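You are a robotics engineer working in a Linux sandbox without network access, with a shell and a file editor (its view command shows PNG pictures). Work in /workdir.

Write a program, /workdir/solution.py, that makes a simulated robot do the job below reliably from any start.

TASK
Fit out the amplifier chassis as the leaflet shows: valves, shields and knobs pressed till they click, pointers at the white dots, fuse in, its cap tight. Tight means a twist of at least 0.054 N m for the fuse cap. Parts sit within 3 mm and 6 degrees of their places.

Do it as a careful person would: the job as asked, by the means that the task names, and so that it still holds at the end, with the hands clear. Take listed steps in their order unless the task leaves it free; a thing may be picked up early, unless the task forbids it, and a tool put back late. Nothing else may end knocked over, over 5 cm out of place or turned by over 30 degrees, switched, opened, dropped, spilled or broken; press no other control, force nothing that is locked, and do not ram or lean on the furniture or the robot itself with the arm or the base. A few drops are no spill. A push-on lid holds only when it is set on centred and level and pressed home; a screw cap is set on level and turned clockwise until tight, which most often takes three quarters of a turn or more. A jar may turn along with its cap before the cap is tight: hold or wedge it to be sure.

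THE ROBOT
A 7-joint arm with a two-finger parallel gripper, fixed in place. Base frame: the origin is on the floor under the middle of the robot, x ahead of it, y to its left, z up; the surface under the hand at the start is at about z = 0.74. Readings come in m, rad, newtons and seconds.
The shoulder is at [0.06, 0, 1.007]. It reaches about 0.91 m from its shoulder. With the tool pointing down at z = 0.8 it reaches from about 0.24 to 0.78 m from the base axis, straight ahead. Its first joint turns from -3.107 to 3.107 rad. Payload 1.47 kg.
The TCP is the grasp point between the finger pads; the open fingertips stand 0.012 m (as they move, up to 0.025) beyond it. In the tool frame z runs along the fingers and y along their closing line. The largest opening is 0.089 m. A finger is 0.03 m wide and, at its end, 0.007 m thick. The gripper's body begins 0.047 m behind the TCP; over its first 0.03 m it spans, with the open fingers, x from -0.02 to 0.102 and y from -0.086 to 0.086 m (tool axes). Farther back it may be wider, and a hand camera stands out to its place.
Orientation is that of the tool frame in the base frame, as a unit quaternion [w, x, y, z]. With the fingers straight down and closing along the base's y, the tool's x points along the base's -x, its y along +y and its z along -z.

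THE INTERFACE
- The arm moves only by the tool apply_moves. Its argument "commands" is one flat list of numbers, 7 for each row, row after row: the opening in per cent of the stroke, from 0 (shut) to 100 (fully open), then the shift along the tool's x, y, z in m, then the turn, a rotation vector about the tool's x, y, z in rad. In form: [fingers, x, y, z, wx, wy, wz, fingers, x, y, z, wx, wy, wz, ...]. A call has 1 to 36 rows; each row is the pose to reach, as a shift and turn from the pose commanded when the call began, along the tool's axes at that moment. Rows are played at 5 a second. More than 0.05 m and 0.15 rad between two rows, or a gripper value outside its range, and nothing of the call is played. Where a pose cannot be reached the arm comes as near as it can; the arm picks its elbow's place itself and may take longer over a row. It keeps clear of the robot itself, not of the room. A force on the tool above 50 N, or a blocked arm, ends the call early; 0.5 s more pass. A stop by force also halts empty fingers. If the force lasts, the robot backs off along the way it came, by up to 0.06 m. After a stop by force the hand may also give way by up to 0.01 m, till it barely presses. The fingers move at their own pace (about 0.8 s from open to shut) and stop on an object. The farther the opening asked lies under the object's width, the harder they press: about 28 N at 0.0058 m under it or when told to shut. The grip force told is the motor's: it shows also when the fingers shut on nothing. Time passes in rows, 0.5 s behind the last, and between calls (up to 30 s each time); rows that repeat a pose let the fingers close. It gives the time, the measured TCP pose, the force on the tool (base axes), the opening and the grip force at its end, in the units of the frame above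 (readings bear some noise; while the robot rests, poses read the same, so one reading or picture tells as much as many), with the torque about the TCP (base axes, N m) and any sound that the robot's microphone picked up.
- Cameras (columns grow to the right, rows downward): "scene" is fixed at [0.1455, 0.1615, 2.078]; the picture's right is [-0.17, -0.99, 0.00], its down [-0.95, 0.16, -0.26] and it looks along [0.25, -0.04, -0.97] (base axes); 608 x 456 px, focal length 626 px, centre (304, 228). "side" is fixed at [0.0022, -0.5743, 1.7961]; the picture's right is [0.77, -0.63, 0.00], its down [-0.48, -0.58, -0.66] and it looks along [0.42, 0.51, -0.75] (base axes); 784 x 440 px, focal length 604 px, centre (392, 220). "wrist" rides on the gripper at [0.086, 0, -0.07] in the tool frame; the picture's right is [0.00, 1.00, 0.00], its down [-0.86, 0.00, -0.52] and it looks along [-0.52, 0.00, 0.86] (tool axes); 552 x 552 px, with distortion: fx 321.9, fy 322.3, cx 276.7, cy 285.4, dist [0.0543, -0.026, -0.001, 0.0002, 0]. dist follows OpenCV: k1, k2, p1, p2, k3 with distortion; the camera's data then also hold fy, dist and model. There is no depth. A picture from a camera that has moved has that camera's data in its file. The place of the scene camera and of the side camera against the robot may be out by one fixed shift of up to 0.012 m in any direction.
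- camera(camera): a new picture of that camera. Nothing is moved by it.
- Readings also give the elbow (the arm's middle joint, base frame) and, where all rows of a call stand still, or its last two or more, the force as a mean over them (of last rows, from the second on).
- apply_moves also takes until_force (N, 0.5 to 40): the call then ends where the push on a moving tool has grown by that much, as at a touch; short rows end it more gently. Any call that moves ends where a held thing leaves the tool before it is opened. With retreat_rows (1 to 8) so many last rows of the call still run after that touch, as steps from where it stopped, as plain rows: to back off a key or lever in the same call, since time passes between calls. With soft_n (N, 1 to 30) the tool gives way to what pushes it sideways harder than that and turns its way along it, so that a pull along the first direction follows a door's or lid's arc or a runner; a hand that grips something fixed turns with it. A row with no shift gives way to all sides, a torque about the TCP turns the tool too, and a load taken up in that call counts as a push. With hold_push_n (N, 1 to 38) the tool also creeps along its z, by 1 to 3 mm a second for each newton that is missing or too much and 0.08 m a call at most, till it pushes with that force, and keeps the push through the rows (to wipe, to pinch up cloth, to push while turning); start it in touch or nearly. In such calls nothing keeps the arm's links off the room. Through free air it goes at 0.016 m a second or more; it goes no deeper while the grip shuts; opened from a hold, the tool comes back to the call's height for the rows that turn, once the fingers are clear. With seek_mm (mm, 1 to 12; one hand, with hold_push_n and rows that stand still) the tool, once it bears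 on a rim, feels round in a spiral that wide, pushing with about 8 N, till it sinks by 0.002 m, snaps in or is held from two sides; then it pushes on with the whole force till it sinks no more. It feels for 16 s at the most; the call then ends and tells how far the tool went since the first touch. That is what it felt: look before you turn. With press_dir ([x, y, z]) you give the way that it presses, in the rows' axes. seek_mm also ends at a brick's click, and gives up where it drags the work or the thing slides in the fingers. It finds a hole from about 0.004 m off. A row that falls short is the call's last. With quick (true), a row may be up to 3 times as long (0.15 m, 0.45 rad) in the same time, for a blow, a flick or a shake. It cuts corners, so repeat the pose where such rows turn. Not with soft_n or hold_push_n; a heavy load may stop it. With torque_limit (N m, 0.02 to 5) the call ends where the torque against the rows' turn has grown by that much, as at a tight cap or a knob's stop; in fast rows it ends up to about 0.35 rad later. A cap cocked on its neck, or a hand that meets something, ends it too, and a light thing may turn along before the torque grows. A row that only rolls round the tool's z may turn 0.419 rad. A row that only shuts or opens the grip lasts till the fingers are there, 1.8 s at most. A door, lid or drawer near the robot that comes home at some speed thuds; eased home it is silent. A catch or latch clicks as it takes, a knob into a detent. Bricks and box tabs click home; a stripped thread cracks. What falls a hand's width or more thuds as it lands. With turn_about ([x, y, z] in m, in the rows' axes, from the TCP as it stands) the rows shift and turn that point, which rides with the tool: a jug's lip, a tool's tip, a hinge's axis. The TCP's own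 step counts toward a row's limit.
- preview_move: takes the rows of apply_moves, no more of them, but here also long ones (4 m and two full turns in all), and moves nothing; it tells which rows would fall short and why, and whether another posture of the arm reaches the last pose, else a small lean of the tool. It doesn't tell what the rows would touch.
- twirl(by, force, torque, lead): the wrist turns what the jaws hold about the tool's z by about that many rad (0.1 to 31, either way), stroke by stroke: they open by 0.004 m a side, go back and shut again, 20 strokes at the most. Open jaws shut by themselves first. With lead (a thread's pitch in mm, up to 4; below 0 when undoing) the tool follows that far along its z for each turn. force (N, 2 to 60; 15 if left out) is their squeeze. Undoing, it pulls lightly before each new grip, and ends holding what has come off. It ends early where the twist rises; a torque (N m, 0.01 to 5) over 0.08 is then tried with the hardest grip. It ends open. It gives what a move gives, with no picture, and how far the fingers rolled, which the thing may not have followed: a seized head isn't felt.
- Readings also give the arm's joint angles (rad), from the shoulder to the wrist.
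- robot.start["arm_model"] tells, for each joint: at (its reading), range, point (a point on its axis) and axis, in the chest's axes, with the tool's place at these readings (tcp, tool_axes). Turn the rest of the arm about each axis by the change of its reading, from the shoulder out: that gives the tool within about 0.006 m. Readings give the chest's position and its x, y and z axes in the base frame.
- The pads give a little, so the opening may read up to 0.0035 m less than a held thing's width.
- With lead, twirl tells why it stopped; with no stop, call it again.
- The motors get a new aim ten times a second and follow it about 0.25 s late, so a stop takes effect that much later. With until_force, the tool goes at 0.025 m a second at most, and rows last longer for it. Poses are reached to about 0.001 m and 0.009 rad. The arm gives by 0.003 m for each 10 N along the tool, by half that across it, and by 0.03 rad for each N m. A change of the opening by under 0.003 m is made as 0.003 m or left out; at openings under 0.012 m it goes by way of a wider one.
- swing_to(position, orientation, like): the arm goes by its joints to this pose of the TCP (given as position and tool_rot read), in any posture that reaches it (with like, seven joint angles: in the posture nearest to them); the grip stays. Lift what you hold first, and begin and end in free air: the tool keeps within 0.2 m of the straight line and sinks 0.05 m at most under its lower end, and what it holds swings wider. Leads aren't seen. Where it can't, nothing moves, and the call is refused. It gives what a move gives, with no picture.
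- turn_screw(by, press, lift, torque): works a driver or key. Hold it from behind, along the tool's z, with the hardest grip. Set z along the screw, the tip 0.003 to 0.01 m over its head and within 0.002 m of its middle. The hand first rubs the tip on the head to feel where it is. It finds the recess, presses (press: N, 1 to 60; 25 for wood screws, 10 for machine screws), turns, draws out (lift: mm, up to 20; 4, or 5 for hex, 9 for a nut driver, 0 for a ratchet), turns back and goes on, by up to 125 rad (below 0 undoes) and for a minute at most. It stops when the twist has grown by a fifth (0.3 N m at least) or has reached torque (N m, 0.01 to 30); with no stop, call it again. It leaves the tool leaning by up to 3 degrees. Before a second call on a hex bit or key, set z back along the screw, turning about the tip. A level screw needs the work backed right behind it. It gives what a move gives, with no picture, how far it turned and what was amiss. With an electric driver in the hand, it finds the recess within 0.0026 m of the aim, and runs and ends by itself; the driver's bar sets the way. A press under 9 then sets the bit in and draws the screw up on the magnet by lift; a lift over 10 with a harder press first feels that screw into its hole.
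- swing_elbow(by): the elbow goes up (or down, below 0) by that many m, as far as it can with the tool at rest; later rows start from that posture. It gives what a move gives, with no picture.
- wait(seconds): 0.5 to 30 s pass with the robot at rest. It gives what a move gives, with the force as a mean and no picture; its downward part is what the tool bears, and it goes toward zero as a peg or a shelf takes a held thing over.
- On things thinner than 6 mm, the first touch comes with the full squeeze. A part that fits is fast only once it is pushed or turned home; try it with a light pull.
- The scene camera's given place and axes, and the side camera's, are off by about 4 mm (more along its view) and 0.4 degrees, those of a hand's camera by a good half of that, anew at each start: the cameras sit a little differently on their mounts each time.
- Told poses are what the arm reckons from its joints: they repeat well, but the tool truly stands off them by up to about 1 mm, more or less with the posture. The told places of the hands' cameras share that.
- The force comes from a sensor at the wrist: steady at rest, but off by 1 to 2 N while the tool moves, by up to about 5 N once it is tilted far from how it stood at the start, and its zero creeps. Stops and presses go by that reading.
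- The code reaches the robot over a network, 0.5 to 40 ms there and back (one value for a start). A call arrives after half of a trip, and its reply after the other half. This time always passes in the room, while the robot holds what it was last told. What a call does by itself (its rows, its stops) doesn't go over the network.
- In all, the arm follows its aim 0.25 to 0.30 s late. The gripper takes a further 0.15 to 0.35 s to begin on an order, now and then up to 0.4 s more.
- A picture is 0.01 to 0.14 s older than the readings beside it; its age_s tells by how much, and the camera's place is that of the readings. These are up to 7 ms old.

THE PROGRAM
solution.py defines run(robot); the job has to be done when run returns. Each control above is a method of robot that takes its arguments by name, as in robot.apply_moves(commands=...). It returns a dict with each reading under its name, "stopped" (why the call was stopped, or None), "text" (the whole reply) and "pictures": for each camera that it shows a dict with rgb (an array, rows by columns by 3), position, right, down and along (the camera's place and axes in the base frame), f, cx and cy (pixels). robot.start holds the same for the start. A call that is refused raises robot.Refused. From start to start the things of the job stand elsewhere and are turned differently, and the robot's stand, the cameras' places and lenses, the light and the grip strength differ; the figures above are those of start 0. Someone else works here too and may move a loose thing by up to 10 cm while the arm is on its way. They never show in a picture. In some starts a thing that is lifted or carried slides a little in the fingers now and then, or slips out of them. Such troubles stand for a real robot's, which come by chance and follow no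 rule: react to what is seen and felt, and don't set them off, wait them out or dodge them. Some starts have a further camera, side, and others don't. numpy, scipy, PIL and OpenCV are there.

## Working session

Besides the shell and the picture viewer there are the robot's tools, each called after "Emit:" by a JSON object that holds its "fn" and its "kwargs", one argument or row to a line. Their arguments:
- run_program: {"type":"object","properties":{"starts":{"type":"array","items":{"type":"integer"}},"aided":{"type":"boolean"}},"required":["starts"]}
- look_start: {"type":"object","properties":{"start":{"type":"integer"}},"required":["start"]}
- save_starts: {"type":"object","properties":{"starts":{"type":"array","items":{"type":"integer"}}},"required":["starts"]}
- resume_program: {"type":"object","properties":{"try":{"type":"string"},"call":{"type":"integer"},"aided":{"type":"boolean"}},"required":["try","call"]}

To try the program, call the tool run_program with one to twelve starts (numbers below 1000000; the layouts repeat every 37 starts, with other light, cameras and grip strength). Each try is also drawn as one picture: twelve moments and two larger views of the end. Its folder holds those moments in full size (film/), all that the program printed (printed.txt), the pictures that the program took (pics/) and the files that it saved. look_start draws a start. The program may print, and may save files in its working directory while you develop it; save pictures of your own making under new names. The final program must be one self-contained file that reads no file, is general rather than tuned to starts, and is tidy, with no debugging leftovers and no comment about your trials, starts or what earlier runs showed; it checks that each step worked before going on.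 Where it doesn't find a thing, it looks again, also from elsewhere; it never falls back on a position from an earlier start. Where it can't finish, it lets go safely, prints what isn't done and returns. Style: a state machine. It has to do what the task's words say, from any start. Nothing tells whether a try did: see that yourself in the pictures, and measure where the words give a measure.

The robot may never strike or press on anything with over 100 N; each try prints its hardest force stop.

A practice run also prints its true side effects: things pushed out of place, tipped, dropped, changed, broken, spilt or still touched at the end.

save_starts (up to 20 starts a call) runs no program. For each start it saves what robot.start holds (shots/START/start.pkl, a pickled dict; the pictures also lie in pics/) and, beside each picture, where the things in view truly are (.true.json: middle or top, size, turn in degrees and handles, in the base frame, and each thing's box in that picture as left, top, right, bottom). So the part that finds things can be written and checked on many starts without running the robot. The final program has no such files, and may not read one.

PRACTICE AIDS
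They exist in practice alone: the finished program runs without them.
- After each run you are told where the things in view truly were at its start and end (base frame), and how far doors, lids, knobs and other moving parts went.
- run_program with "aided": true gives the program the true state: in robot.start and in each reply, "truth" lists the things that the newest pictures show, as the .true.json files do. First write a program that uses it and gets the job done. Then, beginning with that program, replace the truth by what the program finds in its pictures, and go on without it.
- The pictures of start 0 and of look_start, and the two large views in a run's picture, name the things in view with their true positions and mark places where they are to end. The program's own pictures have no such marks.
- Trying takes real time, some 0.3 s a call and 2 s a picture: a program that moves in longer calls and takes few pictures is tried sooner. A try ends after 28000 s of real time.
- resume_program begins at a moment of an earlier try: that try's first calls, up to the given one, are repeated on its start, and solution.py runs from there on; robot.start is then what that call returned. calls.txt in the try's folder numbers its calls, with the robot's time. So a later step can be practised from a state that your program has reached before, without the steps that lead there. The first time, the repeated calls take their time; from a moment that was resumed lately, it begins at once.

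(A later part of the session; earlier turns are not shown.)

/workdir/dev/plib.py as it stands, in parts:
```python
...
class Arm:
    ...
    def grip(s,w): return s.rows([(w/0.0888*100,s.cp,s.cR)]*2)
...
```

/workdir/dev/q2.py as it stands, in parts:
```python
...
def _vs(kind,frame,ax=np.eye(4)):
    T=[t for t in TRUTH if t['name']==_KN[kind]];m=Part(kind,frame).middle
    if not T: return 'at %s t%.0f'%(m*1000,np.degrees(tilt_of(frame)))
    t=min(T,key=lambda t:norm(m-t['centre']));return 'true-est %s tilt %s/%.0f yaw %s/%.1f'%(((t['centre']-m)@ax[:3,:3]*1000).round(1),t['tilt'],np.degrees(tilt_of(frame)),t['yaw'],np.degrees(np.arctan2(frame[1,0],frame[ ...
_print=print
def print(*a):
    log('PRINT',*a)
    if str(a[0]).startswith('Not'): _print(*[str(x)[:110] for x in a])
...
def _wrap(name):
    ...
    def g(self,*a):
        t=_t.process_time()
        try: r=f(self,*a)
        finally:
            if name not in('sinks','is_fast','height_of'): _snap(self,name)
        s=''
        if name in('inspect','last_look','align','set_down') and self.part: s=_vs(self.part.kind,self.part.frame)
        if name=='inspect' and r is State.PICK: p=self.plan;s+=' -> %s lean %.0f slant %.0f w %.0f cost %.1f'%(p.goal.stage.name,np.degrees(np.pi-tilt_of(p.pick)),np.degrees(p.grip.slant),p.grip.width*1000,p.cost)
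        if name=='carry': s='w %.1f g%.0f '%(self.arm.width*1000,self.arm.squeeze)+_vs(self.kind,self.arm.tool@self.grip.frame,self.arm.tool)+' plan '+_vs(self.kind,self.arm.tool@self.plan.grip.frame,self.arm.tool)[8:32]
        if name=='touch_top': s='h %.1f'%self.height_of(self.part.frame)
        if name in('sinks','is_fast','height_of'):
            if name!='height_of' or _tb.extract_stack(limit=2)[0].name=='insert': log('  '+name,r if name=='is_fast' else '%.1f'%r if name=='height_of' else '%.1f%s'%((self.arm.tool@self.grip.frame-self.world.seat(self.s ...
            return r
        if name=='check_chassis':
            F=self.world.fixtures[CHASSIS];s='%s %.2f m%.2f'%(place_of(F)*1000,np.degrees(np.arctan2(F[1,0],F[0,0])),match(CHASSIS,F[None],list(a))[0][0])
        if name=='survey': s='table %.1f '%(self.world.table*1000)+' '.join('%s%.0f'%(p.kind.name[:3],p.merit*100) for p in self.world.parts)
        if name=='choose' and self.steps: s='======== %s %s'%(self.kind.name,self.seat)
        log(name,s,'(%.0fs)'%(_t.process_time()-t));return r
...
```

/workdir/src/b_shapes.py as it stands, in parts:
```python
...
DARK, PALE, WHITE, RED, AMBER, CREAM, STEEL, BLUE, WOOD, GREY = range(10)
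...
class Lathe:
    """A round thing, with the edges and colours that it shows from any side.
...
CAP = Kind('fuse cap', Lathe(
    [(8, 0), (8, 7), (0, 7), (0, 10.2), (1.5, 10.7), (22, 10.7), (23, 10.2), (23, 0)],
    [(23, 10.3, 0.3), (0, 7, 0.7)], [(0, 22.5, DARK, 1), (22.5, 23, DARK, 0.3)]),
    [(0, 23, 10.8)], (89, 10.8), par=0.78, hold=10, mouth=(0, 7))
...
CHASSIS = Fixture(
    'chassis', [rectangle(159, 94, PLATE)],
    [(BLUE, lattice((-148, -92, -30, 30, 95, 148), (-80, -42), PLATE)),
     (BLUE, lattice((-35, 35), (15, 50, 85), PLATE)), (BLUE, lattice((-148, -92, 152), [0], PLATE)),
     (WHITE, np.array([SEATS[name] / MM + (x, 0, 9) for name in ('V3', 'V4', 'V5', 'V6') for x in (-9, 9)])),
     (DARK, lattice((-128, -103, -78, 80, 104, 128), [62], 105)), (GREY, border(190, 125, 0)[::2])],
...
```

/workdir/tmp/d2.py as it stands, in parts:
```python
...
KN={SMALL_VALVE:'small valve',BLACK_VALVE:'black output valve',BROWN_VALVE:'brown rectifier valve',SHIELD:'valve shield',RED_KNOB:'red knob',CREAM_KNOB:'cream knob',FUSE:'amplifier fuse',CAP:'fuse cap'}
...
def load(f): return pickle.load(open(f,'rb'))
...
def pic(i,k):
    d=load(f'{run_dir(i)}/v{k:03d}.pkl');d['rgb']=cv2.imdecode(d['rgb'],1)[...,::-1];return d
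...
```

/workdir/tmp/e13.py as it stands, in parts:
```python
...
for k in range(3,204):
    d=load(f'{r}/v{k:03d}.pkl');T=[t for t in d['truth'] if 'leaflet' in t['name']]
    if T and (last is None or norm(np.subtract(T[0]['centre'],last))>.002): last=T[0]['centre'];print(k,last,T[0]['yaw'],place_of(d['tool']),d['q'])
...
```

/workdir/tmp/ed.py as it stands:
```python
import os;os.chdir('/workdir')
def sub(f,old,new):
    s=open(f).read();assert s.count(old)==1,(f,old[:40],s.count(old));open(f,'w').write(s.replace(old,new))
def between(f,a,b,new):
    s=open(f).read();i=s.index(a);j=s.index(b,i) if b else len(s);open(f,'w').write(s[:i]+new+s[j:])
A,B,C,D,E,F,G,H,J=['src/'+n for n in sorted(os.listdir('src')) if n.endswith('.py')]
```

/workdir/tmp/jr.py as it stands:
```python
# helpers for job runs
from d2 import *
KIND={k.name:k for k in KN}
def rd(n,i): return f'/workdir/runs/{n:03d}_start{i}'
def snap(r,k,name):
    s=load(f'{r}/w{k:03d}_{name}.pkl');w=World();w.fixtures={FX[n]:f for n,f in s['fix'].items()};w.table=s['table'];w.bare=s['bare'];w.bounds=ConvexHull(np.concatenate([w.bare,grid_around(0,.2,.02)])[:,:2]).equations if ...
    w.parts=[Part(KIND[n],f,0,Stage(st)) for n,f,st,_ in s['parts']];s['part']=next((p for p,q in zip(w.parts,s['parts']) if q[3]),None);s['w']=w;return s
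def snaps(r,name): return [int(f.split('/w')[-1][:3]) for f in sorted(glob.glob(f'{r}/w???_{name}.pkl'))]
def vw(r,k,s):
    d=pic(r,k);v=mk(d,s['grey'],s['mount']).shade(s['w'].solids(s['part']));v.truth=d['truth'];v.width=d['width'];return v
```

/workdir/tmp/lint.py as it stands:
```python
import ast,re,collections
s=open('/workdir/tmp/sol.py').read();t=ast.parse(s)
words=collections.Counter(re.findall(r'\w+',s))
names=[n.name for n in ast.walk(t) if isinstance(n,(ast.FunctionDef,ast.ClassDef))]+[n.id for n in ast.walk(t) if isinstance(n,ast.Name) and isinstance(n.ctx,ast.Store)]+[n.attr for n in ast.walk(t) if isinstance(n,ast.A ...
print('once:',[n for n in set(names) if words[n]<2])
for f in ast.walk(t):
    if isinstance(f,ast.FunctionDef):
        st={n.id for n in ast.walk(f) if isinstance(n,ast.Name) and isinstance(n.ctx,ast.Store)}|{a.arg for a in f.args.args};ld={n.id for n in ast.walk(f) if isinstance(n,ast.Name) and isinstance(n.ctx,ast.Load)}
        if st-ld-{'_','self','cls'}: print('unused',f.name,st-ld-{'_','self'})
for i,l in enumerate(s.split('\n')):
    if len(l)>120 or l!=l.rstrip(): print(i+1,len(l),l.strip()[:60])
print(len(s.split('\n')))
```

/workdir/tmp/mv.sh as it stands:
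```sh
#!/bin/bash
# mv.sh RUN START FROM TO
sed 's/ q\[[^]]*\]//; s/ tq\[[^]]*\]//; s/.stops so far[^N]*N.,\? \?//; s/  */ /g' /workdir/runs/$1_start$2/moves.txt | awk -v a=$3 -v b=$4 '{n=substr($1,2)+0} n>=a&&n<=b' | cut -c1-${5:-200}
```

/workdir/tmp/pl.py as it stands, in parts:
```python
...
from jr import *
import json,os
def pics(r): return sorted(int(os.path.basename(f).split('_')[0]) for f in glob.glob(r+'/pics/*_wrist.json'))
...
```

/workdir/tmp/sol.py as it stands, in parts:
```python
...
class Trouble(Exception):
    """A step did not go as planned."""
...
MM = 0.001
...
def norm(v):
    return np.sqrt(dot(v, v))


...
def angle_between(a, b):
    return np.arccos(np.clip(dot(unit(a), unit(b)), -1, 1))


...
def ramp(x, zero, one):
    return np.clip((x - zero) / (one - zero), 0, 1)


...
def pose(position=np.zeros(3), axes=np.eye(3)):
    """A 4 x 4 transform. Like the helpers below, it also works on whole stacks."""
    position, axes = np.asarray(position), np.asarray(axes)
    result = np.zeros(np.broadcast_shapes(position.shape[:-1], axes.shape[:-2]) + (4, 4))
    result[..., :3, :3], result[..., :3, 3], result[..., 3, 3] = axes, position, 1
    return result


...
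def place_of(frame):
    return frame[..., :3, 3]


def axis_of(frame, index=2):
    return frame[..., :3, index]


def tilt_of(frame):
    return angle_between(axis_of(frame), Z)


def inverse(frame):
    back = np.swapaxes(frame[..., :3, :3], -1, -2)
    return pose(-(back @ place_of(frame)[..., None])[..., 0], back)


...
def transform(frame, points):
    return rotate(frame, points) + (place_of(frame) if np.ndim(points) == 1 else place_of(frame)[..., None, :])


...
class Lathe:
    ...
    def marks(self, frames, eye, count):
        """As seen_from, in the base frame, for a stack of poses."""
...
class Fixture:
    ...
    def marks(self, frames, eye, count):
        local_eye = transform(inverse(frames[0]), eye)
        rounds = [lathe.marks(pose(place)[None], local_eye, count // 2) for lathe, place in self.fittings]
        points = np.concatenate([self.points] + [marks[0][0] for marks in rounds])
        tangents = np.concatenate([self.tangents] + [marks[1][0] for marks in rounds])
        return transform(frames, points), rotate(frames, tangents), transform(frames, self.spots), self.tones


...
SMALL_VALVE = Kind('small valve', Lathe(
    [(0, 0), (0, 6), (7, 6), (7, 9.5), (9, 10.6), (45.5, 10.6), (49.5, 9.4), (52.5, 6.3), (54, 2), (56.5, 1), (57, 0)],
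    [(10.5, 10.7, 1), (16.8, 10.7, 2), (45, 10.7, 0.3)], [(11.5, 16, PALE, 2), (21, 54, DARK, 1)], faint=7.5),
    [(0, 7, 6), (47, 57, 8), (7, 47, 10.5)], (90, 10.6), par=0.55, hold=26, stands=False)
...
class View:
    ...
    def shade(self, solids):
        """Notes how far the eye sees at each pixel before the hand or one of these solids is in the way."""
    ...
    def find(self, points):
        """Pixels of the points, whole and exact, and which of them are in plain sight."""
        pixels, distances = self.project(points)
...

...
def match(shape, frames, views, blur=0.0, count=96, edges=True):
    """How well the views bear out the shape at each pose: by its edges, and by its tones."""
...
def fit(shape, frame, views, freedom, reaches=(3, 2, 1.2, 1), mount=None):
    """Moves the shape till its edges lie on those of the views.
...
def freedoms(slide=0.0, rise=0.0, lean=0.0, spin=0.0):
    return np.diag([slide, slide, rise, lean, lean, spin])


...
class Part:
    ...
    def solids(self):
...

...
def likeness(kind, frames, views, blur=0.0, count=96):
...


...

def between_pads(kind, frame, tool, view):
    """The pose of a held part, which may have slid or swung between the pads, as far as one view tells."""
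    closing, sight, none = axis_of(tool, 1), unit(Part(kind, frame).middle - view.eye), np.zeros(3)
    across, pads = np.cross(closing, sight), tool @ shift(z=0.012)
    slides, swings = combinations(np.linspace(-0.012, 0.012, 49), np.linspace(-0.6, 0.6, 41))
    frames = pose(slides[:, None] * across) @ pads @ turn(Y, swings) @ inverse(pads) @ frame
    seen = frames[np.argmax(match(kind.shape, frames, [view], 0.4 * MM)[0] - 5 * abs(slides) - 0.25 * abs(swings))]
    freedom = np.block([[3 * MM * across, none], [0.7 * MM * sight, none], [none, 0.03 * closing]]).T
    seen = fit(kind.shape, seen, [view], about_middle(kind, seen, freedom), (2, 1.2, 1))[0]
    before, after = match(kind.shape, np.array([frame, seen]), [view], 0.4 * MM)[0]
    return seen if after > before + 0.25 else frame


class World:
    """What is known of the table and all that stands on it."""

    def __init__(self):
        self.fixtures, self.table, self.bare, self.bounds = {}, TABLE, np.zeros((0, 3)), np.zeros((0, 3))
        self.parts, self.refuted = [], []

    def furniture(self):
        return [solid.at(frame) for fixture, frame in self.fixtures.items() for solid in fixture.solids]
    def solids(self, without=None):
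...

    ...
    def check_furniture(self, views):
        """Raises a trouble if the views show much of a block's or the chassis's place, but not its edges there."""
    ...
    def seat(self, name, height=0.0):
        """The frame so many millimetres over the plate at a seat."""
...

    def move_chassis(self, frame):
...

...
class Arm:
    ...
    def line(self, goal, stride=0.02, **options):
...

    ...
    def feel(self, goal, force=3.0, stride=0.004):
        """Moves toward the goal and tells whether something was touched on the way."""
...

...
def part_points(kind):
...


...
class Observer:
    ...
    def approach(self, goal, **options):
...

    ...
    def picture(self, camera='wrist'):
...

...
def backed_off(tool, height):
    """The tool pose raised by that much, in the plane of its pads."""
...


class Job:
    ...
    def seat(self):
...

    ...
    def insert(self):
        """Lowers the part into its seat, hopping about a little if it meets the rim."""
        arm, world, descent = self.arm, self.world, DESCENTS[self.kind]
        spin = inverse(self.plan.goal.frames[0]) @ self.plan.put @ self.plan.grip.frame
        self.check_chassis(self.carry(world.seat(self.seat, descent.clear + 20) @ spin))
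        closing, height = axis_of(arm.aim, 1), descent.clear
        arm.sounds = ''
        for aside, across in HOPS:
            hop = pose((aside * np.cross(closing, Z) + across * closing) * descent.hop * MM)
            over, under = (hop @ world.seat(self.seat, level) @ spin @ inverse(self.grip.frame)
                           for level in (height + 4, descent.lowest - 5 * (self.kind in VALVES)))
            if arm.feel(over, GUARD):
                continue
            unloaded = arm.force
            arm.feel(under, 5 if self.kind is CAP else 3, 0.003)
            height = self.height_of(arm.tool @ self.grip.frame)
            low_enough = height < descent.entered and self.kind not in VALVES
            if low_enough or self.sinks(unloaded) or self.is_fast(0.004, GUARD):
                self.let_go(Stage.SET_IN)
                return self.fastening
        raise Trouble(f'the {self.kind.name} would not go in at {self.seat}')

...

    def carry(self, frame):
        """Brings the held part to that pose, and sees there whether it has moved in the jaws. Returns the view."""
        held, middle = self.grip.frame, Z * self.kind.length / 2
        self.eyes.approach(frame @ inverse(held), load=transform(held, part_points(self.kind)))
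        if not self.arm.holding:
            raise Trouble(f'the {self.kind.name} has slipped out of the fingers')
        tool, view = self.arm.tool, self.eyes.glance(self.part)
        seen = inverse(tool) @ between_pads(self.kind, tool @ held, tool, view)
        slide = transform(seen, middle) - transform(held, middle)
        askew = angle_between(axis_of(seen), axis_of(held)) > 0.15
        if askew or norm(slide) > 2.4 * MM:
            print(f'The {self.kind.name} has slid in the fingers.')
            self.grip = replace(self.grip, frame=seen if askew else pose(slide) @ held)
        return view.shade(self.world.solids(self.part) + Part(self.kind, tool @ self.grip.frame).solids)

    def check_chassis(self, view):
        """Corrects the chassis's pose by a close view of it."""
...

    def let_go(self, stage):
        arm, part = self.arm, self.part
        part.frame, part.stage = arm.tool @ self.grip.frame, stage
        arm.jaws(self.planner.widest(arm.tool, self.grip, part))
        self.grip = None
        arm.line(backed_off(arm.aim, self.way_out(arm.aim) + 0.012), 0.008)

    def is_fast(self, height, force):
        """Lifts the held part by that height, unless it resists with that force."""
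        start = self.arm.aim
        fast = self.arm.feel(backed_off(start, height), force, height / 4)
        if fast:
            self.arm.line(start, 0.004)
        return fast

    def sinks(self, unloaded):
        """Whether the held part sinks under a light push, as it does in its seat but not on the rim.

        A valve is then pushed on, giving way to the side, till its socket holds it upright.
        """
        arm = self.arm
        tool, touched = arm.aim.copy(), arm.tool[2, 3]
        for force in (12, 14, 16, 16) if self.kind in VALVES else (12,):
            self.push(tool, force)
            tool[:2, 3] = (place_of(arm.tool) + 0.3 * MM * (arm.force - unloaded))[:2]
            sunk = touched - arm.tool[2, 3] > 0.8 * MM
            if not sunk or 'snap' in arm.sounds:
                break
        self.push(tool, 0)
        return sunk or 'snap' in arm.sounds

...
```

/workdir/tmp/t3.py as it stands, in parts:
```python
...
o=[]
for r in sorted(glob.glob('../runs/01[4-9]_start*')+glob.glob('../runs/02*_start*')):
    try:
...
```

```bash
cd /workdir && awk '/small valve V3/{exit} 1' runs/023_start213/log.txt | grep -v " furn \| settle \| seen \|is_fast False" | sed 's/ ([0-9]*s)//; s/true-est//g; s/  */ /g; s/^\[[0-9]* /[/' | cut -c1-150 | head -150; awk '/small valve V3/{f=1} f' runs/023_start213/log.txt | grep PRINT | grep -v Done | cut -c1-120
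```

```text
[c56 p26] survey table 739.1 bla113 bla110 bro98 sma98 sma109 sma93 shi108 shi102 fus111 red105 fus88 cre96
[c56 p26] choose ======== small valve V1
[c63 p28] inspect [ 0.2 -1.6 1.4] tilt 0/0 yaw -45.0/-44.8 -> SET_IN lean 0 slant 0 w 21 cost 0.4
[c66 p29] last_look [ 0.1 -1.4 1.4] tilt 0/0 yaw -45.0/-44.8
[c70 p29] pick 
[c74 p30] carry w 21.3 g17 [ 0.1 -0.1 -1.3] tilt 0/0 yaw -87.0/-37.4 plan [-0. -0.1 -1.1] tilt 0
[c74 p30] check_chassis [289.46 485.58 739.48] -37.44 m0.38
[c76 p30] height_of 6.8
[c80 p30] sinks 0.5S
[c82 p30] insert 
[c85 p30] touch_top h 2.5
[c87 p30] PRINT Done: the small valve at V1.
[c87 p30] press 
[c87 p30] choose ======== small valve V2
[c92 p32] inspect [ 0.3 -1. 0.3] tilt 90/90 yaw -60.0/-150.1 -> LAID_OUT lean 10 slant 90 w 57 cost 16.2
[c95 p33] last_look [ 0.3 -0.5 0.3] tilt 90/90 yaw -60.0/-149.4
[c99 p33] pick 
[c105 p34] carry w 57.8 g18 [1.6 0.8 0.6] tilt 90/90 yaw 156.0/-22.5 plan [1.3 0.8 0.3] tilt 90/9
[c109 p34] set_down [ 0.8 -1.3 14.3] tilt 90/90 yaw 156.0/67.5
[c114 p36] inspect [-0.6 -0.5 1.3] tilt 90/90 yaw -23.0/67.3 -> SET_IN lean 45 slant 45 w 21 cost 5.0
[c118 p37] last_look [-0.5 -0.5 1.3] tilt 90/90 yaw -23.0/67.4
[c122 p37] pick 
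[c127 p38] PRINT The small valve has slid in the fingers.
[c127 p38] carry w 21.3 g17 [-2.9 -0.1 -1.1] tilt 1/10 yaw 12.0/-37.2 plan [ 0.3 -0.1 -2.2] tilt 1
[c127 p38] check_chassis [289.23 485.3 738.81] -37.51 m0.35
[c129 p38] height_of 10.5
[c131 p38] sinks 10.5
[c134 p38] height_of 10.2
[c136 p38] sinks 10.3
[c139 p38] height_of 11.0
[c141 p38] sinks 10.9
[c144 p38] height_of 10.5
[c146 p38] sinks 10.4
[c149 p38] height_of 10.9
[c151 p38] sinks 10.6
[c154 p38] height_of 10.1
[c156 p38] sinks 10.1
[c159 p38] height_of 10.7
[c161 p38] sinks 10.4
[c164 p38] height_of 10.6
[c166 p38] sinks 10.8
[c169 p38] height_of 10.8
[c171 p38] sinks 10.9
[c174 p38] height_of 10.6
[c179 p38] sinks 5.3
[c181 p38] insert 
[c187 p38] touch_top h 4.4
[c212 p38] PRINT press: the small valve did not go home
[c212 p38] recover 
[c218 p40] inspect [0.2 0.1 0.3] tilt 10/0 yaw 11.0/-37.5 -> SET_IN lean 0 slant 0 w 21 cost 0.3
[c223 p41] last_look [ 0.1 -0.1 0.3] tilt 10/0 yaw 11.0/-37.5
[c228 p41] is_fast True
[c230 p41] PRINT pick: the small valve is stuck
[c230 p41] recover 
[c237 p43] inspect [-33.5 10.3 -20.9] tilt 102/0 yaw 84.0/-37.7 -> SET_IN lean 15 slant 15 w 21 cost 0.5
[c241 p44] last_look [-33.6 10.4 -20.9] tilt 102/0 yaw 84.0/-37.7
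[c245 p44] PRINT pick: the fingers did not get a proper hold of the small valve
[c245 p44] recover 
[c251 p46] inspect [-34.8 11. -20.9] tilt 102/0 yaw 84.0/-37.7 -> SET_IN lean 30 slant 30 w 21 cost 0.5
[c254 p47] PRINT pick: the small valve is not where it was seen
[c254 p47] recover 
[c324 p78] survey table 739.0 sma98 bla110 bla109 bro96 sma101 shi110 shi106 fus111 red107 fus97 cre98 sma69
[c324 p78] choose ======== small valve V2
[c328 p80] inspect [-0.9 -0.9 4.4] tilt 102/90 yaw 84.0/162.2
[c334 p80] shove 
[c345 p84] search 
[c345 p84] choose ======== small valve V2
[c350 p86] inspect [-0.2 -0.8 0.3] tilt 102/103 yaw 85.0/-56.2 -> LAID_OUT lean 13 slant 90 w 21 cost 12.6
[c354 p87] last_look [-0.2 -0.8 0.2] tilt 102/104 yaw 85.0/-55.1
[c358 p87] pick 
[c363 p88] carry w 20.9 g16 [ 0.1 -0.3 -1.1] tilt 88/90 yaw -24.0/-61.6 plan [ 0.5 -0.3 -1. ] tilt 8
[c367 p88] set_down [ 0. -0.1 15.4] tilt 88/90 yaw -24.0/67.7
[c372 p90] inspect [-0.9 -0.3 0.4] tilt 90/90 yaw -22.0/68.2 -> SET_IN lean 45 slant 45 w 21 cost 5.0
[c376 p91] last_look [-0.6 -0.4 0.4] tilt 90/90 yaw -22.0/68.0
[c380 p91] pick 
[c385 p92] PRINT The small valve has slid in the fingers.
[c385 p92] carry w 20.9 g16 [-2.7 0.4 -0.9] tilt 1/10 yaw 8.0/-37.5 plan [-0.1 0.4 -1.6] tilt 1
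[c385 p92] check_chassis [289.41 485.12 738.63] -37.50 m0.34
[c387 p92] height_of 10.5
[c389 p92] sinks 10.4
[c392 p92] height_of 10.1
[c394 p92] sinks 10.0
[c397 p92] height_of 10.9
[c399 p92] sinks 10.6
[c402 p92] height_of 10.9
[c404 p92] sinks 10.9
[c407 p92] height_of 11.9
[c409 p92] sinks 11.8
[c412 p92] height_of 11.5
[c414 p92] sinks 11.8
[c417 p92] height_of 11.7
[c419 p92] sinks 11.3
[c422 p92] height_of 11.8
[c424 p92] sinks 12.1
[c427 p92] height_of 12.0
[c429 p92] sinks 12.1
[c432 p92] height_of 10.9
[c437 p92] sinks 6.5
[c439 p92] insert 
[c445 p92] touch_top h 4.3
[c470 p92] PRINT press: the small valve did not go home
[c470 p92] recover 
[c476 p94] inspect [0.5 0.2 0.6] tilt 9/0 yaw 8.0/-37.5 -> SET_IN lean 0 slant 0 w 21 cost 0.3
[c481 p95] last_look [0.5 0.3 0.6] tilt 9/0 yaw 8.0/-37.5
[c486 p95] is_fast True
[c488 p95] PRINT pick: the small valve is stuck
[c488 p95] recover 
[c495 p97] PRINT The small valve is not where it was; looking for it.
[c495 p97] inspect [-44.5 34. -4.6] tilt 1/0 yaw -87.0/-37.5
[c503 p101] search 
[c503 p101] choose ======== small valve V2
[c507 p103] inspect [-0.5 -0.7 0.4] tilt 90/90 yaw 28.0/117.4 -> SET_IN lean 30 slant 60 w 21 cost 9.0
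[c511 p104] last_look [-0.5 -0.7 0.4] tilt 90/90 yaw 28.0/117.3
[c515 p104] pick 
[c519 p105] carry w 20.9 g17 [ 0.3 0.2 -1.5] tilt 0/0 yaw 88.0/-47.2 plan [ 0.5 0.2 -1.4] tilt 0
[c519 p105] check_chassis [289.18 485.2 738.43] -37.43 m0.31
[c521 p105] height_of 8.3
[c526 p105] sinks 2.5S
[c528 p105] insert 
[c534 p105] touch_top h 3.7
[c539 p105] PRINT Done: the small valve at V2.
[c539 p105] press 
[1710 c1004 p162] PRINT pick: the fuse cap is not where it was seen
[1721 c1010 p164] PRINT The fuse cap is not where it was; looking for it.
```

```bash
cd /workdir; for f in runs/01[5-9]_start*/log.txt runs/02[03]_start*/log.txt; do grep -A1 "has slid in" $f | grep carry | sed "s#^#${f:5:12} #; s/ ([0-9]*s)//; s/true-est//g; s/  */ /g; s/yaw [^ ]* //" ; done; cd tmp; ls *.py | tr '\n' ' '; cat > t4.py <<'E'
from pl import *
r=rd(23,213);T=[]
for k in (38,92):
    s=snap(r,k,'carry');g0=load(f'{r}/w{k-1:03d}_pick.pkl')['grip'][0];d=pic(r,k);v=vw(r,k,s);im=cv2.resize(d['rgb'],None,fx=2,fy=2,interpolation=cv2.INTER_CUBIC);im0=im.copy()
    F=np.array([d['tool']@g0,d['tool']@s['grip'][0]]);print(match(SMALL_VALVE.shape,F,[v],.4*MM),match(SMALL_VALVE.shape,F,[v],1*MM)[0])
    for f,c in zip(F,((0,255,0),(255,0,0))):
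        px,_,seen=v.find(SMALL_VALVE.shape.marks(f[None],v.eye,96)[0][0])
        for p in px[seen]: cv2.circle(im,tuple(int(x) for x in 2*p+.5),2,c,-1)
    c=tuple(float(x) for x in 2*px.mean(0));T+=[cv2.getRectSubPix(i,(300,400),c) for i in (im0,im)]
cv2.imwrite('a.png',np.hstack(T)[...,::-1])
E
rm -f a.png; python t4.py
```

```text
015_start14/ [447 c238 p56] carry w 20.9 g17 [4.9 0.3 2.8] tilt 0/0 plan [ 0.1 0.3 -1.9] tilt 0
015_start14/ [966 c497 p101] carry w 27.7 g16 [ 5.2 -0.4 1.2] tilt 0/0 plan [ 1.4 -0.4 -0.9] tilt 0
017_start12/ [329 c169 p48] carry w 20.8 g27 [-0.1 0.3 -0.3] tilt 0/0 plan [2.4 0.3 2.4] tilt 0/0 
018_start28/ [406 c207 p55] carry w 20.8 g22 [0. 0.2 2. ] tilt 1/0 plan [-1.9 0.2 1.8] tilt 1
023_start210 [208 c105 p34] carry w 21.3 g25 [ 8.8 -0.4 2.6] tilt 0/29 plan [ 0.5 -0.4 -1.4] tilt 0
023_start213 [257 c127 p38] carry w 21.3 g17 [-2.9 -0.1 -1.1] tilt 1/10 plan [ 0.3 -0.1 -2.2] tilt 1
023_start213 [703 c385 p92] carry w 20.9 g16 [-2.7 0.4 -0.9] tilt 1/10 plan [-0.1 0.4 -1.6] tilt 1
ba0.py ba1.py ba2.py c1.py c2.py c3.py c4.py c5.py c6.py c7.py c8.py c9.py cam.py col.py crops.py d2.py ds.py e1.py e10.py e11.py e12.py e13.py e14.py e15.py e16.py e2.py e3.py e4.py e5.py e6.py e7.py e8.py e9.py ed.py ed1.py ed2.py ed3.py ed4.py ed5.py ed6.py ed7.py ed8.py h1.py h2.py h3.py h4.py h5.py jr.py k1.py k10.py k11.py k12.py k13.py k14.py k15.py k16.py k2.py k3.py k4.py k5.py k6.py k7.py k8.py k9.py lf.py lint.py m1.py m2.py mont.py p1.py pl.py prof.py r1.py r2.py s1.py s2.py sol.py sol_old.py st.py t1.py t2.py t3.py truth.py (array([0.24, 0.54]), array([0.95, 0.97], dtype=float32)) [0.27 0.44]
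(array([0.15, 0.58]), array([0.95, 0.96], dtype=float32)) [0.22 0.46]
```

View /workdir/tmp/a.png

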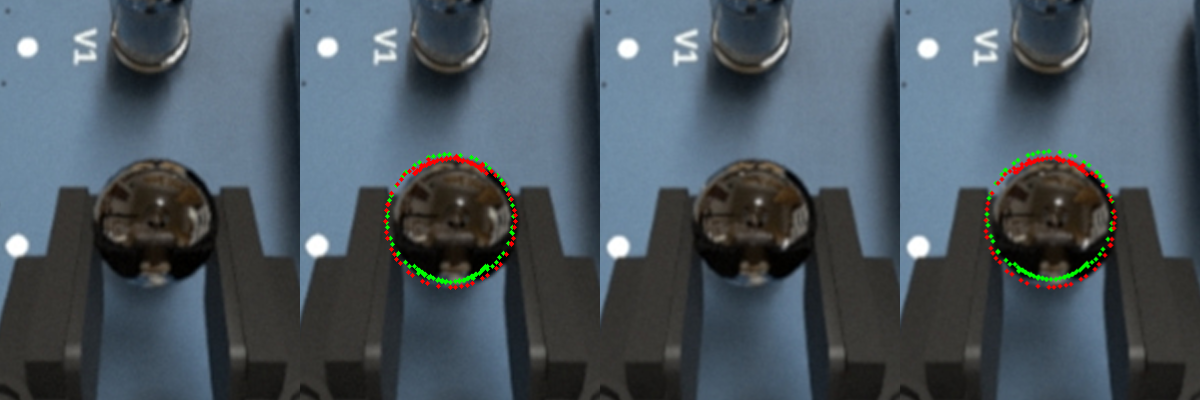

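```bash
cd /workdir/tmp && cat > e17.py <<'E'
# offline: true in-hand deviations at every logged carry
from pl import *
O=[]
for r in sorted(glob.glob('../runs/01[4-9]_start*')+glob.glob('../runs/02[03]_start*')):
    for k in snaps(r,'carry'):
        s=load(f'{r}/w{k:03d}_carry.pkl')
        if not os.path.exists(f'{r}/w{k-1:03d}_pick.pkl') or os.path.exists(f'{r}/w{k:03d}_pick.pkl'): continue
        g=load(f'{r}/w{k-1:03d}_pick.pkl')['grip'];d=load(f'{r}/v{k:03d}.pkl')
        if not g: continue
        kind=KIND[[p[0] for p in s['parts'] if p[3]][0]];f=d['tool']@g[0];m=Part(kind,f).middle;T=[t for t in d['truth'] if t['name']==KN[kind]]
        if not T: continue
        t=min(T,key=lambda t:norm(m-t['centre']));e=(t['centre']-m);O.append((r,k,kind.name,e@d['tool'][:3,:3]*1000,e*1000,t['tilt']-np.degrees(tilt_of(f)),np.degrees(tilt_of(f)),np.degrees(angle_between(axis_of(g[0]),-Z)),g[1]))
pickle.dump(O,open('carries.pkl','wb'));print(len(O))
for o in O:
    if norm(o[4][:2])>1.8 or abs(o[4][2])>3 or abs(o[5])>3: print(o[0][8:].replace('_start','/'),o[1],o[2],'tool',o[3].round(1),'hor %.1f dz %.1f dtilt %.0f tilt %.0f slant %.0f w%.0f'%(norm(o[4][:2]),o[4][2],o[5],o[6],o[7],o[8]*1000))
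E
sed -i 's/^import json,os/import json,os,pickle/' pl.py; python e17.py | sed 's/  */ /g'
```

```text
713
014/9 42 shield tool [-2.3 0.6 -0.8] hor 2.5 dz 0.2 dtilt -0 tilt 0 slant 15 w28
014/9 70 black valve tool [-0. -0.6 2.8] hor 1.9 dz -2.2 dtilt 4 tilt 0 slant 38 w28
015/14 38 small valve tool [ 1.5 -0. -1. ] hor 1.8 dz 0.1 dtilt -0 tilt 0 slant 30 w21
015/14 68 shield tool [ 0.5 -0.3 -0. ] hor 0.5 dz -0.2 dtilt 180 tilt 0 slant 30 w28
015/16 140 small valve tool [-4.4 -0.4 -2.6] hor 3.6 dz 3.6 dtilt -0 tilt 0 slant 15 w21
016/16 34 small valve tool [-0.5 2.1 3.5] hor 2.1 dz -3.5 dtilt 5 tilt 90 slant 90 w57
016/16 42 small valve tool [0.6 0.3 2.5] hor 0.6 dz -2.5 dtilt 4 tilt 90 slant 90 w57
016/5 44 small valve tool [ 0.3 -0. -2.8] hor 2.6 dz 1.1 dtilt 4 tilt 0 slant 60 w21
016/64 74 black valve tool [ 2. -0.2 -0.7] hor 2.0 dz -0.6 dtilt -0 tilt 0 slant 38 w28
017/12 48 small valve tool [1.7 0.3 2.6] hor 0.3 dz -3.1 dtilt -0 tilt 0 slant 30 w21
017/12 89 brown valve tool [ 3. -0. 1.3] hor 0.4 dz -3.2 dtilt 2 tilt 0 slant 60 w36
017/12 117 red knob tool [-0.3 0.6 -3.4] hor 0.6 dz 3.4 dtilt -0 tilt 0 slant 0 w19
017/41 68 brown valve tool [-2.2 0.8 -0.6] hor 2.4 dz -0.1 dtilt -2 tilt 88 slant 105 w36
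018/11 97 fuse cap tool [ 0.2 0.6 -3.3] hor 0.6 dz 3.3 dtilt -0 tilt 0 slant 0 w22
018/28 51 small valve tool [1.4 1.7 2.3] hor 2.2 dz -2.3 dtilt 4 tilt 90 slant 90 w57
019/32 86 fuse cap tool [-1.1 -0.3 0.1] hor 1.2 dz -0.1 dtilt -5 tilt 89 slant 90 w22
019/33 58 black valve tool [-1.5 0.8 -0.8] hor 1.9 dz 0.4 dtilt -0 tilt 0 slant 15 w28
019/33 146 black valve tool [-1.9 0. -1.3] hor 2.1 dz -1.0 dtilt -0 tilt 0 slant 60 w28
019/36 81 black valve tool [ 1.5 -1.3 -0.6] hor 2.1 dz 0.2 dtilt -0 tilt 0 slant 15 w28
019/36 97 fuse tool [ 1.9 0.5 -0.1] hor 1.9 dz 0.1 dtilt -0 tilt 0 slant 0 w6
019/57 50 shield tool [-0. -0.4 0.8] hor 0.6 dz -0.7 dtilt -6 tilt 90 slant 120 w28
019/61 34 small valve tool [-1.9 -1.3 4.4] hor 2.4 dz -4.4 dtilt 5 tilt 90 slant 90 w57
020/54 66 shield tool [-1. 0. -1.7] hor 2.0 dz 0.5 dtilt 1 tilt 0 slant 45 w28
```

```bash
cd /workdir && tmp/mv.sh 023 213 224 231; tmp/mv.sh 023 213 483 489; cd tmp; cat > t5.py <<'E'
from pl import *
r=rd(23,213);s=snap(r,43,'inspect');p=s['part'];V=[vw(r,k,s) for k in (42,43,44)]
print([match(p.kind.shape,p.frame[None],[v]) for v in V],[likeness(p.kind,p.frame[None],[v]) for v in V],likeness(p.kind,p.frame[None],V[:2]))
E
python t5.py; cd ..; grep -h -A1 " seen n" runs/01[6-9]_start*/log.txt runs/02[03]_start*/log.txt | grep -v '^--' | paste - - | sed 's/\[[0-9]* c[0-9]* p[0-9]*\]//g; s/true-est//; s/yaw.*//; s/[ \t][ \t]*/ /g' | awk '$3>0.3 && $3<0.68' | sort -k3 -n | cut -c1-90
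```

```text
c224 t375.5 p[232.7 520.4 886.3] f[-0.6 -0.2 0.6] w38.8 g0.1 []
c225 t378.0 p[232.9 520.4 848.7] f[-0.8 -0.1 0.5] w38.8 g0.0 []
c226 t380.4 p[232.9 520.3 848.8] f[-0.8 -0.1 0.5] w21.3 g16.5 []
c227 t381.5 p[233. 521.4 852.1] f[-0.6 0.6 4.4] w21.3 g16.6 ['touch']
c228 t382.2 p[233. 521.6 852. ] f[-1.4 -3.3 11.3] w21.3 g16.4 []
c229 t384.2 p[233. 521.6 851.8] f[-0.9 0.2 0.5] w39.1 g0.1 []
c230 t386.4 p[232.8 520.2 902.9] f[-0.7 0.2 0.5] w39.1 g0.1 []
c231 t387.5 p[233.1 519.9 922. ] f[-0.7 0.2 0.3] w39.1 g0.0 []
c483 t824.9 p[233.4 519.8 847.8] f[0. 0.2 0.3] w38.8 g0.0 []
c484 t827.0 p[233.5 519.7 848. ] f[0. 0. 0.2] w20.9 g16.8 []
c485 t828.0 p[233.5 520.7 851.5] f[-0.2 -0.5 3.7] w20.9 g16.2 ['touch']
c486 t828.8 p[233.5 521. 851.2] f[-1.1 -3.8 10.8] w20.9 g16.7 []
c487 t830.8 p[233.7 520.9 851.1] f[-0.1 -0.2 0.4] w38.8 g0.0 []
c488 t833.0 p[233.5 520.1 902.2] f[ 0.2 -0.1 -0.1] w38.8 g0.1 []
c489 t834.1 p[233.7 519.8 921.3] f[-0.1 -0.3 0. ] w38.8 g0.0 []
[(array([0.72]), array([0.51], dtype=float32)), (array([-0.09]), array([0.02], dtype=float32)), (array([0.22]), array([0.66], dtype=float32))] [array([0.84]), array([-0.]), array([0.33])] [0.19]
 seen n2 0.49 mouth 0.00 inspect [-173.2 169.5 76. ] tilt 0/74 
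 seen n2 0.53 mouth 0.00 inspect [-22.8 129.7 -7.2] tilt 115/0 
 seen n2 0.54 mouth 0.00 inspect [-23.3 131.3 -7.2] tilt 115/0 
 seen n2 0.55 mouth 0.00 inspect [26.6 80.5 -0.2] tilt 0/0 
 seen n2 0.56 mouth 0.00 inspect [-0. 0. -0.6] tilt 0/0 
 seen n2 0.59 mouth 0.00 inspect [ 0.7 -1.1 0.3] tilt 0/0 
 seen n2 0.63 mouth 0.00 inspect [-91.4 -68.3 0.1] tilt 0/51 
 seen n2 0.66 mouth 0.00 inspect [ 0.2 -0.2 -0.8] tilt 0/0 
 seen n2 0.66 mouth 0.00 inspect [ 0.3 -1. 0.4] tilt 0/0 
 seen n2 0.67 mouth 0.00 inspect [-0.4 -0.2 -0.1] tilt 0/0 
```

```bash
cd /workdir && for f in runs/01[4-9]_start*/log.txt runs/02[03]_start*/log.txt; do grep -A2 "is_fast True" $f | grep -v '^--' | sed 's/ ([0-9]*s)//; s/  */ /g' | paste - - - | sed "s#^#${f:5:12} #; s/\t\[[^]]*\]/ |/g" | cut -c1-140; done; grep -h "sinks\| insert \|height_of" runs/01[6-9]_start*/log.txt runs/020_start*/log.txt | awk '/height_of/{n++} / insert /{c[n]++; n=0} END{for(k in c) print k" tries: "c[k]}' | sort -n | tr '\n' ';'; grep -h -B1 -A0 "PRINT" runs/01[689]_start*/log.txt | grep PRINT | grep -v Done | sed 's/.*PRINT //' | cut -c1-70 | sed 's/row [0-9]*/row/' | sort | uniq -c | sort -rn
```

```text
014_start25/ [841 c528 p76] is_fast True | insert  | settle n1 1.28 moved [ 0.19 -0.39 0. ]
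023_start213 [382 c228 p41] is_fast True | PRINT pick: the small valve is stuck | recover 
023_start213 [828 c486 p95] is_fast True | PRINT pick: the small valve is stuck | recover 
1 tries: 342;2 tries: 7;3 tries: 8;4 tries: 1;5 tries: 6;6 tries: 1;      5 set_down: stopped in row: the held thing left the tool; the commande
      5 The small valve is not where it was; looking for it.
      3 pick: the shield is not where it was seen
      2 press: the small valve is not in its seat
      2 pick: the small valve is not where it was seen
      2 pick: the cream knob is not where it was seen
      1 set_down: stopped in row: the held thing left the tool; the command
      1 pick: the fingers met something on their way to the small valve
      1 pick: the fingers met something on their way to the black valve
      1 pick: stopped in row: the force on the tool passed its limit at 50 N
      1 pick: stopped in row: the arm was blocked (hand on something outside
      1 choose: no black valve was found
      1 The small valve has slid in the fingers.
      1 The shield is not where it was; looking for it.
      1 The cream knob is not where it was; looking for it.
      1 The black valve is not where it was; looking for it.
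```

```bash
cd /workdir/tmp && cat > p1.py <<'E'
from ed import *
between(D,"def between_pads(","class World:","")
between(J,"    def carry(self, frame):","    def let_go(",'''    def carry(self, frame):
        """Brings the held part to that pose. A small slide in the jaws is made up for by touch afterward."""
        held = self.grip.frame
        self.eyes.approach(frame @ inverse(held), load=transform(held, part_points(self.kind)))
        if not self.arm.holding:
            raise Trouble(f'the {self.kind.name} has slipped out of the fingers')

    def check_chassis(self):
        """Corrects the chassis's pose by a close view of it, past the held part."""
        world, held = self.world, Part(self.kind, self.arm.tool @ self.grip.frame)
        view = self.eyes.view(self.eyes.picture()).shade(world.solids(self.part) + held.solids)
        freedom = freedoms(MM, 0.3 * MM, 0, 0.005)
        world.move_chassis(fit(CHASSIS, world.fixtures[CHASSIS], [view], freedom, (4, 2, 1.2, 1))[0])
        world.check_furniture([view])

''')
sub(J,"        self.check_chassis(self.carry(world.seat(self.seat, descent.clear + 20) @ spin))\n","        self.carry(world.seat(self.seat, descent.clear + 20) @ spin)\n        self.check_chassis()\n")
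between(J,"    def is_fast(","    def sinks(",'''    def is_fast(self, height, force):
        """Lifts the held part by that height, unless it resists with that force and goes on resisting."""
        arm, start, before = self.arm, self.arm.aim, self.arm.force[2]
        for _ in range(3):
            if not arm.feel(backed_off(start, height), force, height / 4):
                return False
            if arm.force[2] < before - force / 2:
                break
        arm.line(start, 0.004)
        return True

''')
sub('dev/q2.py',"s='%s %.2f m%.2f'%(place_of(F)*1000,np.degrees(np.arctan2(F[1,0],F[0,0])),match(CHASSIS,F[None],list(a))[0][0])","s='%s %.2f'%(place_of(F)*1000,np.degrees(np.arctan2(F[1,0],F[0,0])))")
E
python p1.py && cd .. && ./build.sh && python tmp/lint.py; grep -n "between_pads\|about_middle" src/*.py dev/q*.py dev/hook.py | cut -c1-100; sed -n 186,206p src/b_shapes.py; cd tmp; cat > t6.py <<'E'
from pl import *
O=[]
for r in sorted(glob.glob('../runs/01[4689]_start*')+glob.glob('../runs/023_start*')):
    for k in snaps(r,'inspect'):
        s=load(f'{r}/w{k:03d}_inspect.pkl');p=[p for p in s['parts'] if p[3]]
        if not p or p[0][0]!=CAP.name or p[0][1][2,2]<.9: continue
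        s=snap(r,k,'inspect');V=[vw(r,j,s) for j in (k-1,k)];p=s['part']
        if any(t['name']==KN[CAP] and norm(p.middle-t['centre'])<.004 for v in V for t in v.truth): O.append((likeness(CAP,p.frame[None],V)[0],r,k,p.frame,np.ravel(match(CAP.shape,p.frame[None],V))))
O.sort(key=lambda o:o[0]);print([(round(float(o[0]),2),o[4].round(2).tolist()) for o in O[:8]]);pickle.dump(O,open('caps.pkl','wb'));T=[]
for m,r,k,f,_ in O[:3]:
    s=snap(r,k,'inspect')
    for j in (k-1,k):
        v=vw(r,j,s);im=cv2.resize(np.uint8(255*(pic(r,j)['rgb']/255)**.6),None,fx=3,fy=3,interpolation=cv2.INTER_CUBIC);im0=im.copy();px,_,seen=v.find(CAP.shape.marks(f[None],v.eye,96)[0][0])
        for p in px[seen]: cv2.circle(im,tuple(int(x) for x in 3*p+1),1,(0,255,0),-1)
        T.append(np.vstack([cv2.getRectSubPix(i,(200,200),tuple(float(x) for x in 3*px.mean(0))) for i in (im0,im)]))
cv2.imwrite('a.png',np.hstack(T)[...,::-1])
E
rm -f a.png; python t6.py
```

```text
once: ['withdraw', 'press', 'set_down', 'screw', 'recover', 'choose', 'align', '__post_init__']
1982
src/d_world.py:72:def about_middle(kind, frame, freedom):
src/d_world.py:82:    return about_middle(kind, frame, freedoms(0.002, 0.003, 0.08, 0.1) if slope > 
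     (74, 11.5), (81, 8.7), (85, 3), (85, 0)],
    [(29.5, 15.8, 0.5), (70, 11.8, 0.3)], [(12, 29, RED, 4), (42, 85, DARK, 1)], faint=11.5),
    [(0, 12, 9.5), (64, 85, 12), (12, 40, 16), (40, 64, 17.8)], (88, 17.5), par=0.4, hold=42, grips=2, stands=False)
SHIELD = Kind('shield', Lathe(
    [(0, 0), (0, 13.3), (10, 13.3), (11, 14), (62, 14), (62, 5.8), (61.9, 5.8), (61.9, 0)],
    [(62, 14, 0.7), (62, 5.8, 2), (0, 12.8, 1), (10.5, 13.8, 0.5)], [(20, 61.8, STEEL, 1), (62, 62, STEEL, 0.7)]),
    [(0, 10, 13.5), (10, 62, 14)], (90, 14), par=0.55, hold=32, mouth=(62, 5.8))
RED_KNOB, CREAM_KNOB = knob('red knob', RED), knob('cream knob', CREAM)
FUSE = Kind('fuse', Lathe(
    [(0, 0), (0, 3.1), (32, 3.1), (32, 0)],
    [(32, 3.1, 1), (26, 3.1, 0.5), (17.5, 3.1, 1), (6, 3.1, 0.5), (0, 3.1, 1)],
    [(0, 0, STEEL, 1), (14.5, 16.5, AMBER, 1), (32, 32, STEEL, 1)]),
    [(0, 32, 3.2)], (90, 3.2), par=0.4, hold=21, stands=False)
CAP = Kind('fuse cap', Lathe(
    [(8, 0), (8, 7), (0, 7), (0, 10.2), (1.5, 10.7), (22, 10.7), (23, 10.2), (23, 0)],
    [(23, 10.3, 0.3), (0, 7, 0.7)], [(0, 22.5, DARK, 1), (22.5, 23, DARK, 0.3)]),
    [(0, 23, 10.8)], (89, 10.8), par=0.78, hold=10, mouth=(0, 7))
VALVES, KNOBS = (SMALL_VALVE, BLACK_VALVE, BROWN_VALVE), (RED_KNOB, CREAM_KNOB)

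# Heights of a part's foot over the plate: clear of its seat, entered, lowest while held, and home.
# hop: the step with which to feel for the seat. slant: the degrees by which the hand may lean as it does so.
[(0.48, [0.57, 0.52]), (0.5, [0.59, 0.53]), (0.56, [0.65, 0.54]), (0.57, [0.61, 0.58]), (0.66, [0.67, 0.61]), (0.66, [0.7, 0.59]), (0.66, [0.69, 0.59]), (0.68, [0.68, 0.62])]
```

View /workdir/tmp/a.png

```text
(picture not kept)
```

```bash
cd /workdir; sed -n '/^class Lathe/,/^class [A-Z]/p' src/b_shapes.py | head -52; cd tmp; cat > t7.py <<'E'
from pl import *
C=[]
for r in sorted(glob.glob('../runs/01[4-9]_start*')+glob.glob('../runs/02[03]_start*')):
    for k in snaps(r,'inspect'):
        s=load(f'{r}/w{k:03d}_inspect.pkl');p=[p for p in s['parts'] if p[3]]
        if not p or p[0][0]!=CAP.name or r.endswith('015_start16'): continue
        C.append((r,k))
P=[(8, 0), (8, 7), (0, 7), (0, 10.2), (1.5, 10.7), (22, 10.7), (23, 10.2), (23, 0)]
S={(a,rr,b):Lathe(P,[(23,rr,a),(0,7,.7)],[(0,22.5,DARK,1),(22.5,23,DARK,b)]) for a,rr,b in ((.3,10.3,.3),(1,10.3,.3),(1,10.6,.3),(2,10.6,.3),(1,10.6,.15),(1,10.6,.6))}
R={}
for r,k in C:
    s=snap(r,k,'inspect');V=[vw(r,j,s) for j in (k-1,k)];p=s['part']
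    ok=any(t['name']==KN[CAP] and norm(p.middle-t['centre'])<.004 for v in V for t in v.truth);row=[]
    for sh in S.values():
        e,t=match(sh,p.frame[None],V);row.append((e*ramp(t,0,.8))[0]/CAP.par)
    R.setdefault('ghost' if not ok else 'up' if p.upright else 'down' if p.frame[2,2]<-.9 else 'lying',[]).append(row)
print(list(S))
for key,M in R.items():
    M=np.array(M);print(key,len(M),'min',M.min(0).round(2),'med',np.median(M,0).round(2),'max',M.max(0).round(2))
E
python t7.py
```

```text
class Lathe:
    """A round thing, with the edges and colours that it shows from any side.

    profile: (height, radius) from the middle of the foot round to the middle of the top.
    rings: (height, radius, weight) of circles that show as edges inside its outline.
    zones: (from height, to height, tone, weight) of its colours.
    faint: the height below which the outline is too frayed to use.
    """

    sight = 0.95

    def __init__(self, profile, rings=(), zones=((0, 100, STEEL, 1),), faint=-1):
        self.profile = np.array(profile) * MM
        self.rings, self.zones, self.faint = rings, zones, faint * MM
        self.length, self.radius = self.profile.max(0)
        self.section = np.zeros((1000, 250), np.uint8)
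        cv2.fillPoly(self.section, [np.int32(np.round(self.profile[:, ::-1] * 1e4) + (0, 5))], 1)
        self.section = cv2.erode(self.section, np.ones((7, 7)))
        self.known = {}

    def hides(self, points, eye):
        ahead = points + unit(eye - points) * np.geomspace(MM, 60 * MM, 14)[:, None, None]
        rows = np.clip(ahead[..., 2] * 1e4 + 5.5, 0, 999).astype(int)
        return self.section[rows, np.minimum(norm(ahead[..., :2]) * 1e4 + 0.5, 249).astype(int)].any(0)

    def seen_from(self, eye, count):
        """Edge points, their tangents, colour spots and their tones for an eye in the x-z plane."""
        around = round_about(72)
        out, along = vec(np.cos(around), np.sin(around)), vec(-np.sin(around), np.cos(around))
        edges = [(out * r * MM + Z * h * MM, along, np.full(72, w * r * MM * around[1])) for h, r, w in self.rings]
        spots, faced = [], None
        for (h0, r0), (h1, r1) in itertools.pairwise(self.profile):
            size = np.hypot(h1 - h0, r1 - r0)
            rise, flare = (h1 - h0) / size, (r1 - r0) / size
            ring, normals = out * r0 + Z * h0, out * rise - Z * flare
            faces = dot(normals, eye - ring) > 0
            if faced is not None and h0 > self.faint:
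                edges.append((ring, along, (faces != faced) * r0 * around[1]))
            faced = faces
            steps = int(size / MM) + 1
            for run in (np.arange(steps) + 0.5) / steps * size:
                h, r = h0 + rise * run, r0 + flare * run
                graze = (r + flare * (eye[2] - h) / rise) / eye[0] if rise > 0 else 1
                if abs(graze) < 1 and h > self.faint:
                    side = vec(graze, np.sqrt(1 - graze ** 2) * np.array([-1, 1]))
                    edges.append((side * r + Z * h, side * flare + Z * rise, np.full(2, size / steps)))
                ring = out * r + Z * h
                area = np.maximum(dot(normals, unit(eye - ring)) - 0.15, 0) ** 2 * r * size / steps
                spots += [(ring, np.full(72, tone), area * weight + 1e-15)
                          for low, high, tone, weight in self.zones if low - 0.01 < h / MM < high + 0.01]
        points, tangents, weights = map(np.concatenate, zip(*edges))
        weights = weights * norm(np.cross(tangents, unit(eye - points))) * ~self.hides(points, eye)
[(0.3, 10.3, 0.3), (1, 10.3, 0.3), (1, 10.6, 0.3), (2, 10.6, 0.3), (1, 10.6, 0.15), (1, 10.6, 0.6)]
up 39 min [0.48 0.51 0.52 0.55 0.54 0.52] med [0.8  0.79 0.78 0.78 0.86 0.72] max [1.05 1.03 1.05 1.04 1.05 1.05]
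ghost 18 min [-0.02 -0.03 -0.03 -0.04 -0.03 -0.04] med [0.43 0.38 0.38 0.3  0.39 0.39] max [0.71 0.7  0.68 0.69 0.68 0.68]
lying 17 min [0.88 0.85 0.86 0.84 0.86 0.86] med [1.1  1.05 1.03 0.99 1.03 1.03] max [1.14 1.1  1.08 1.05 1.08 1.08]
down 7 min [0.92 0.94 0.95 0.94 0.95 0.95] med [0.98 0.99 1.   1.01 1.   1.  ] max [1.08 1.09 1.1  1.1  1.1  1.1 ]
```

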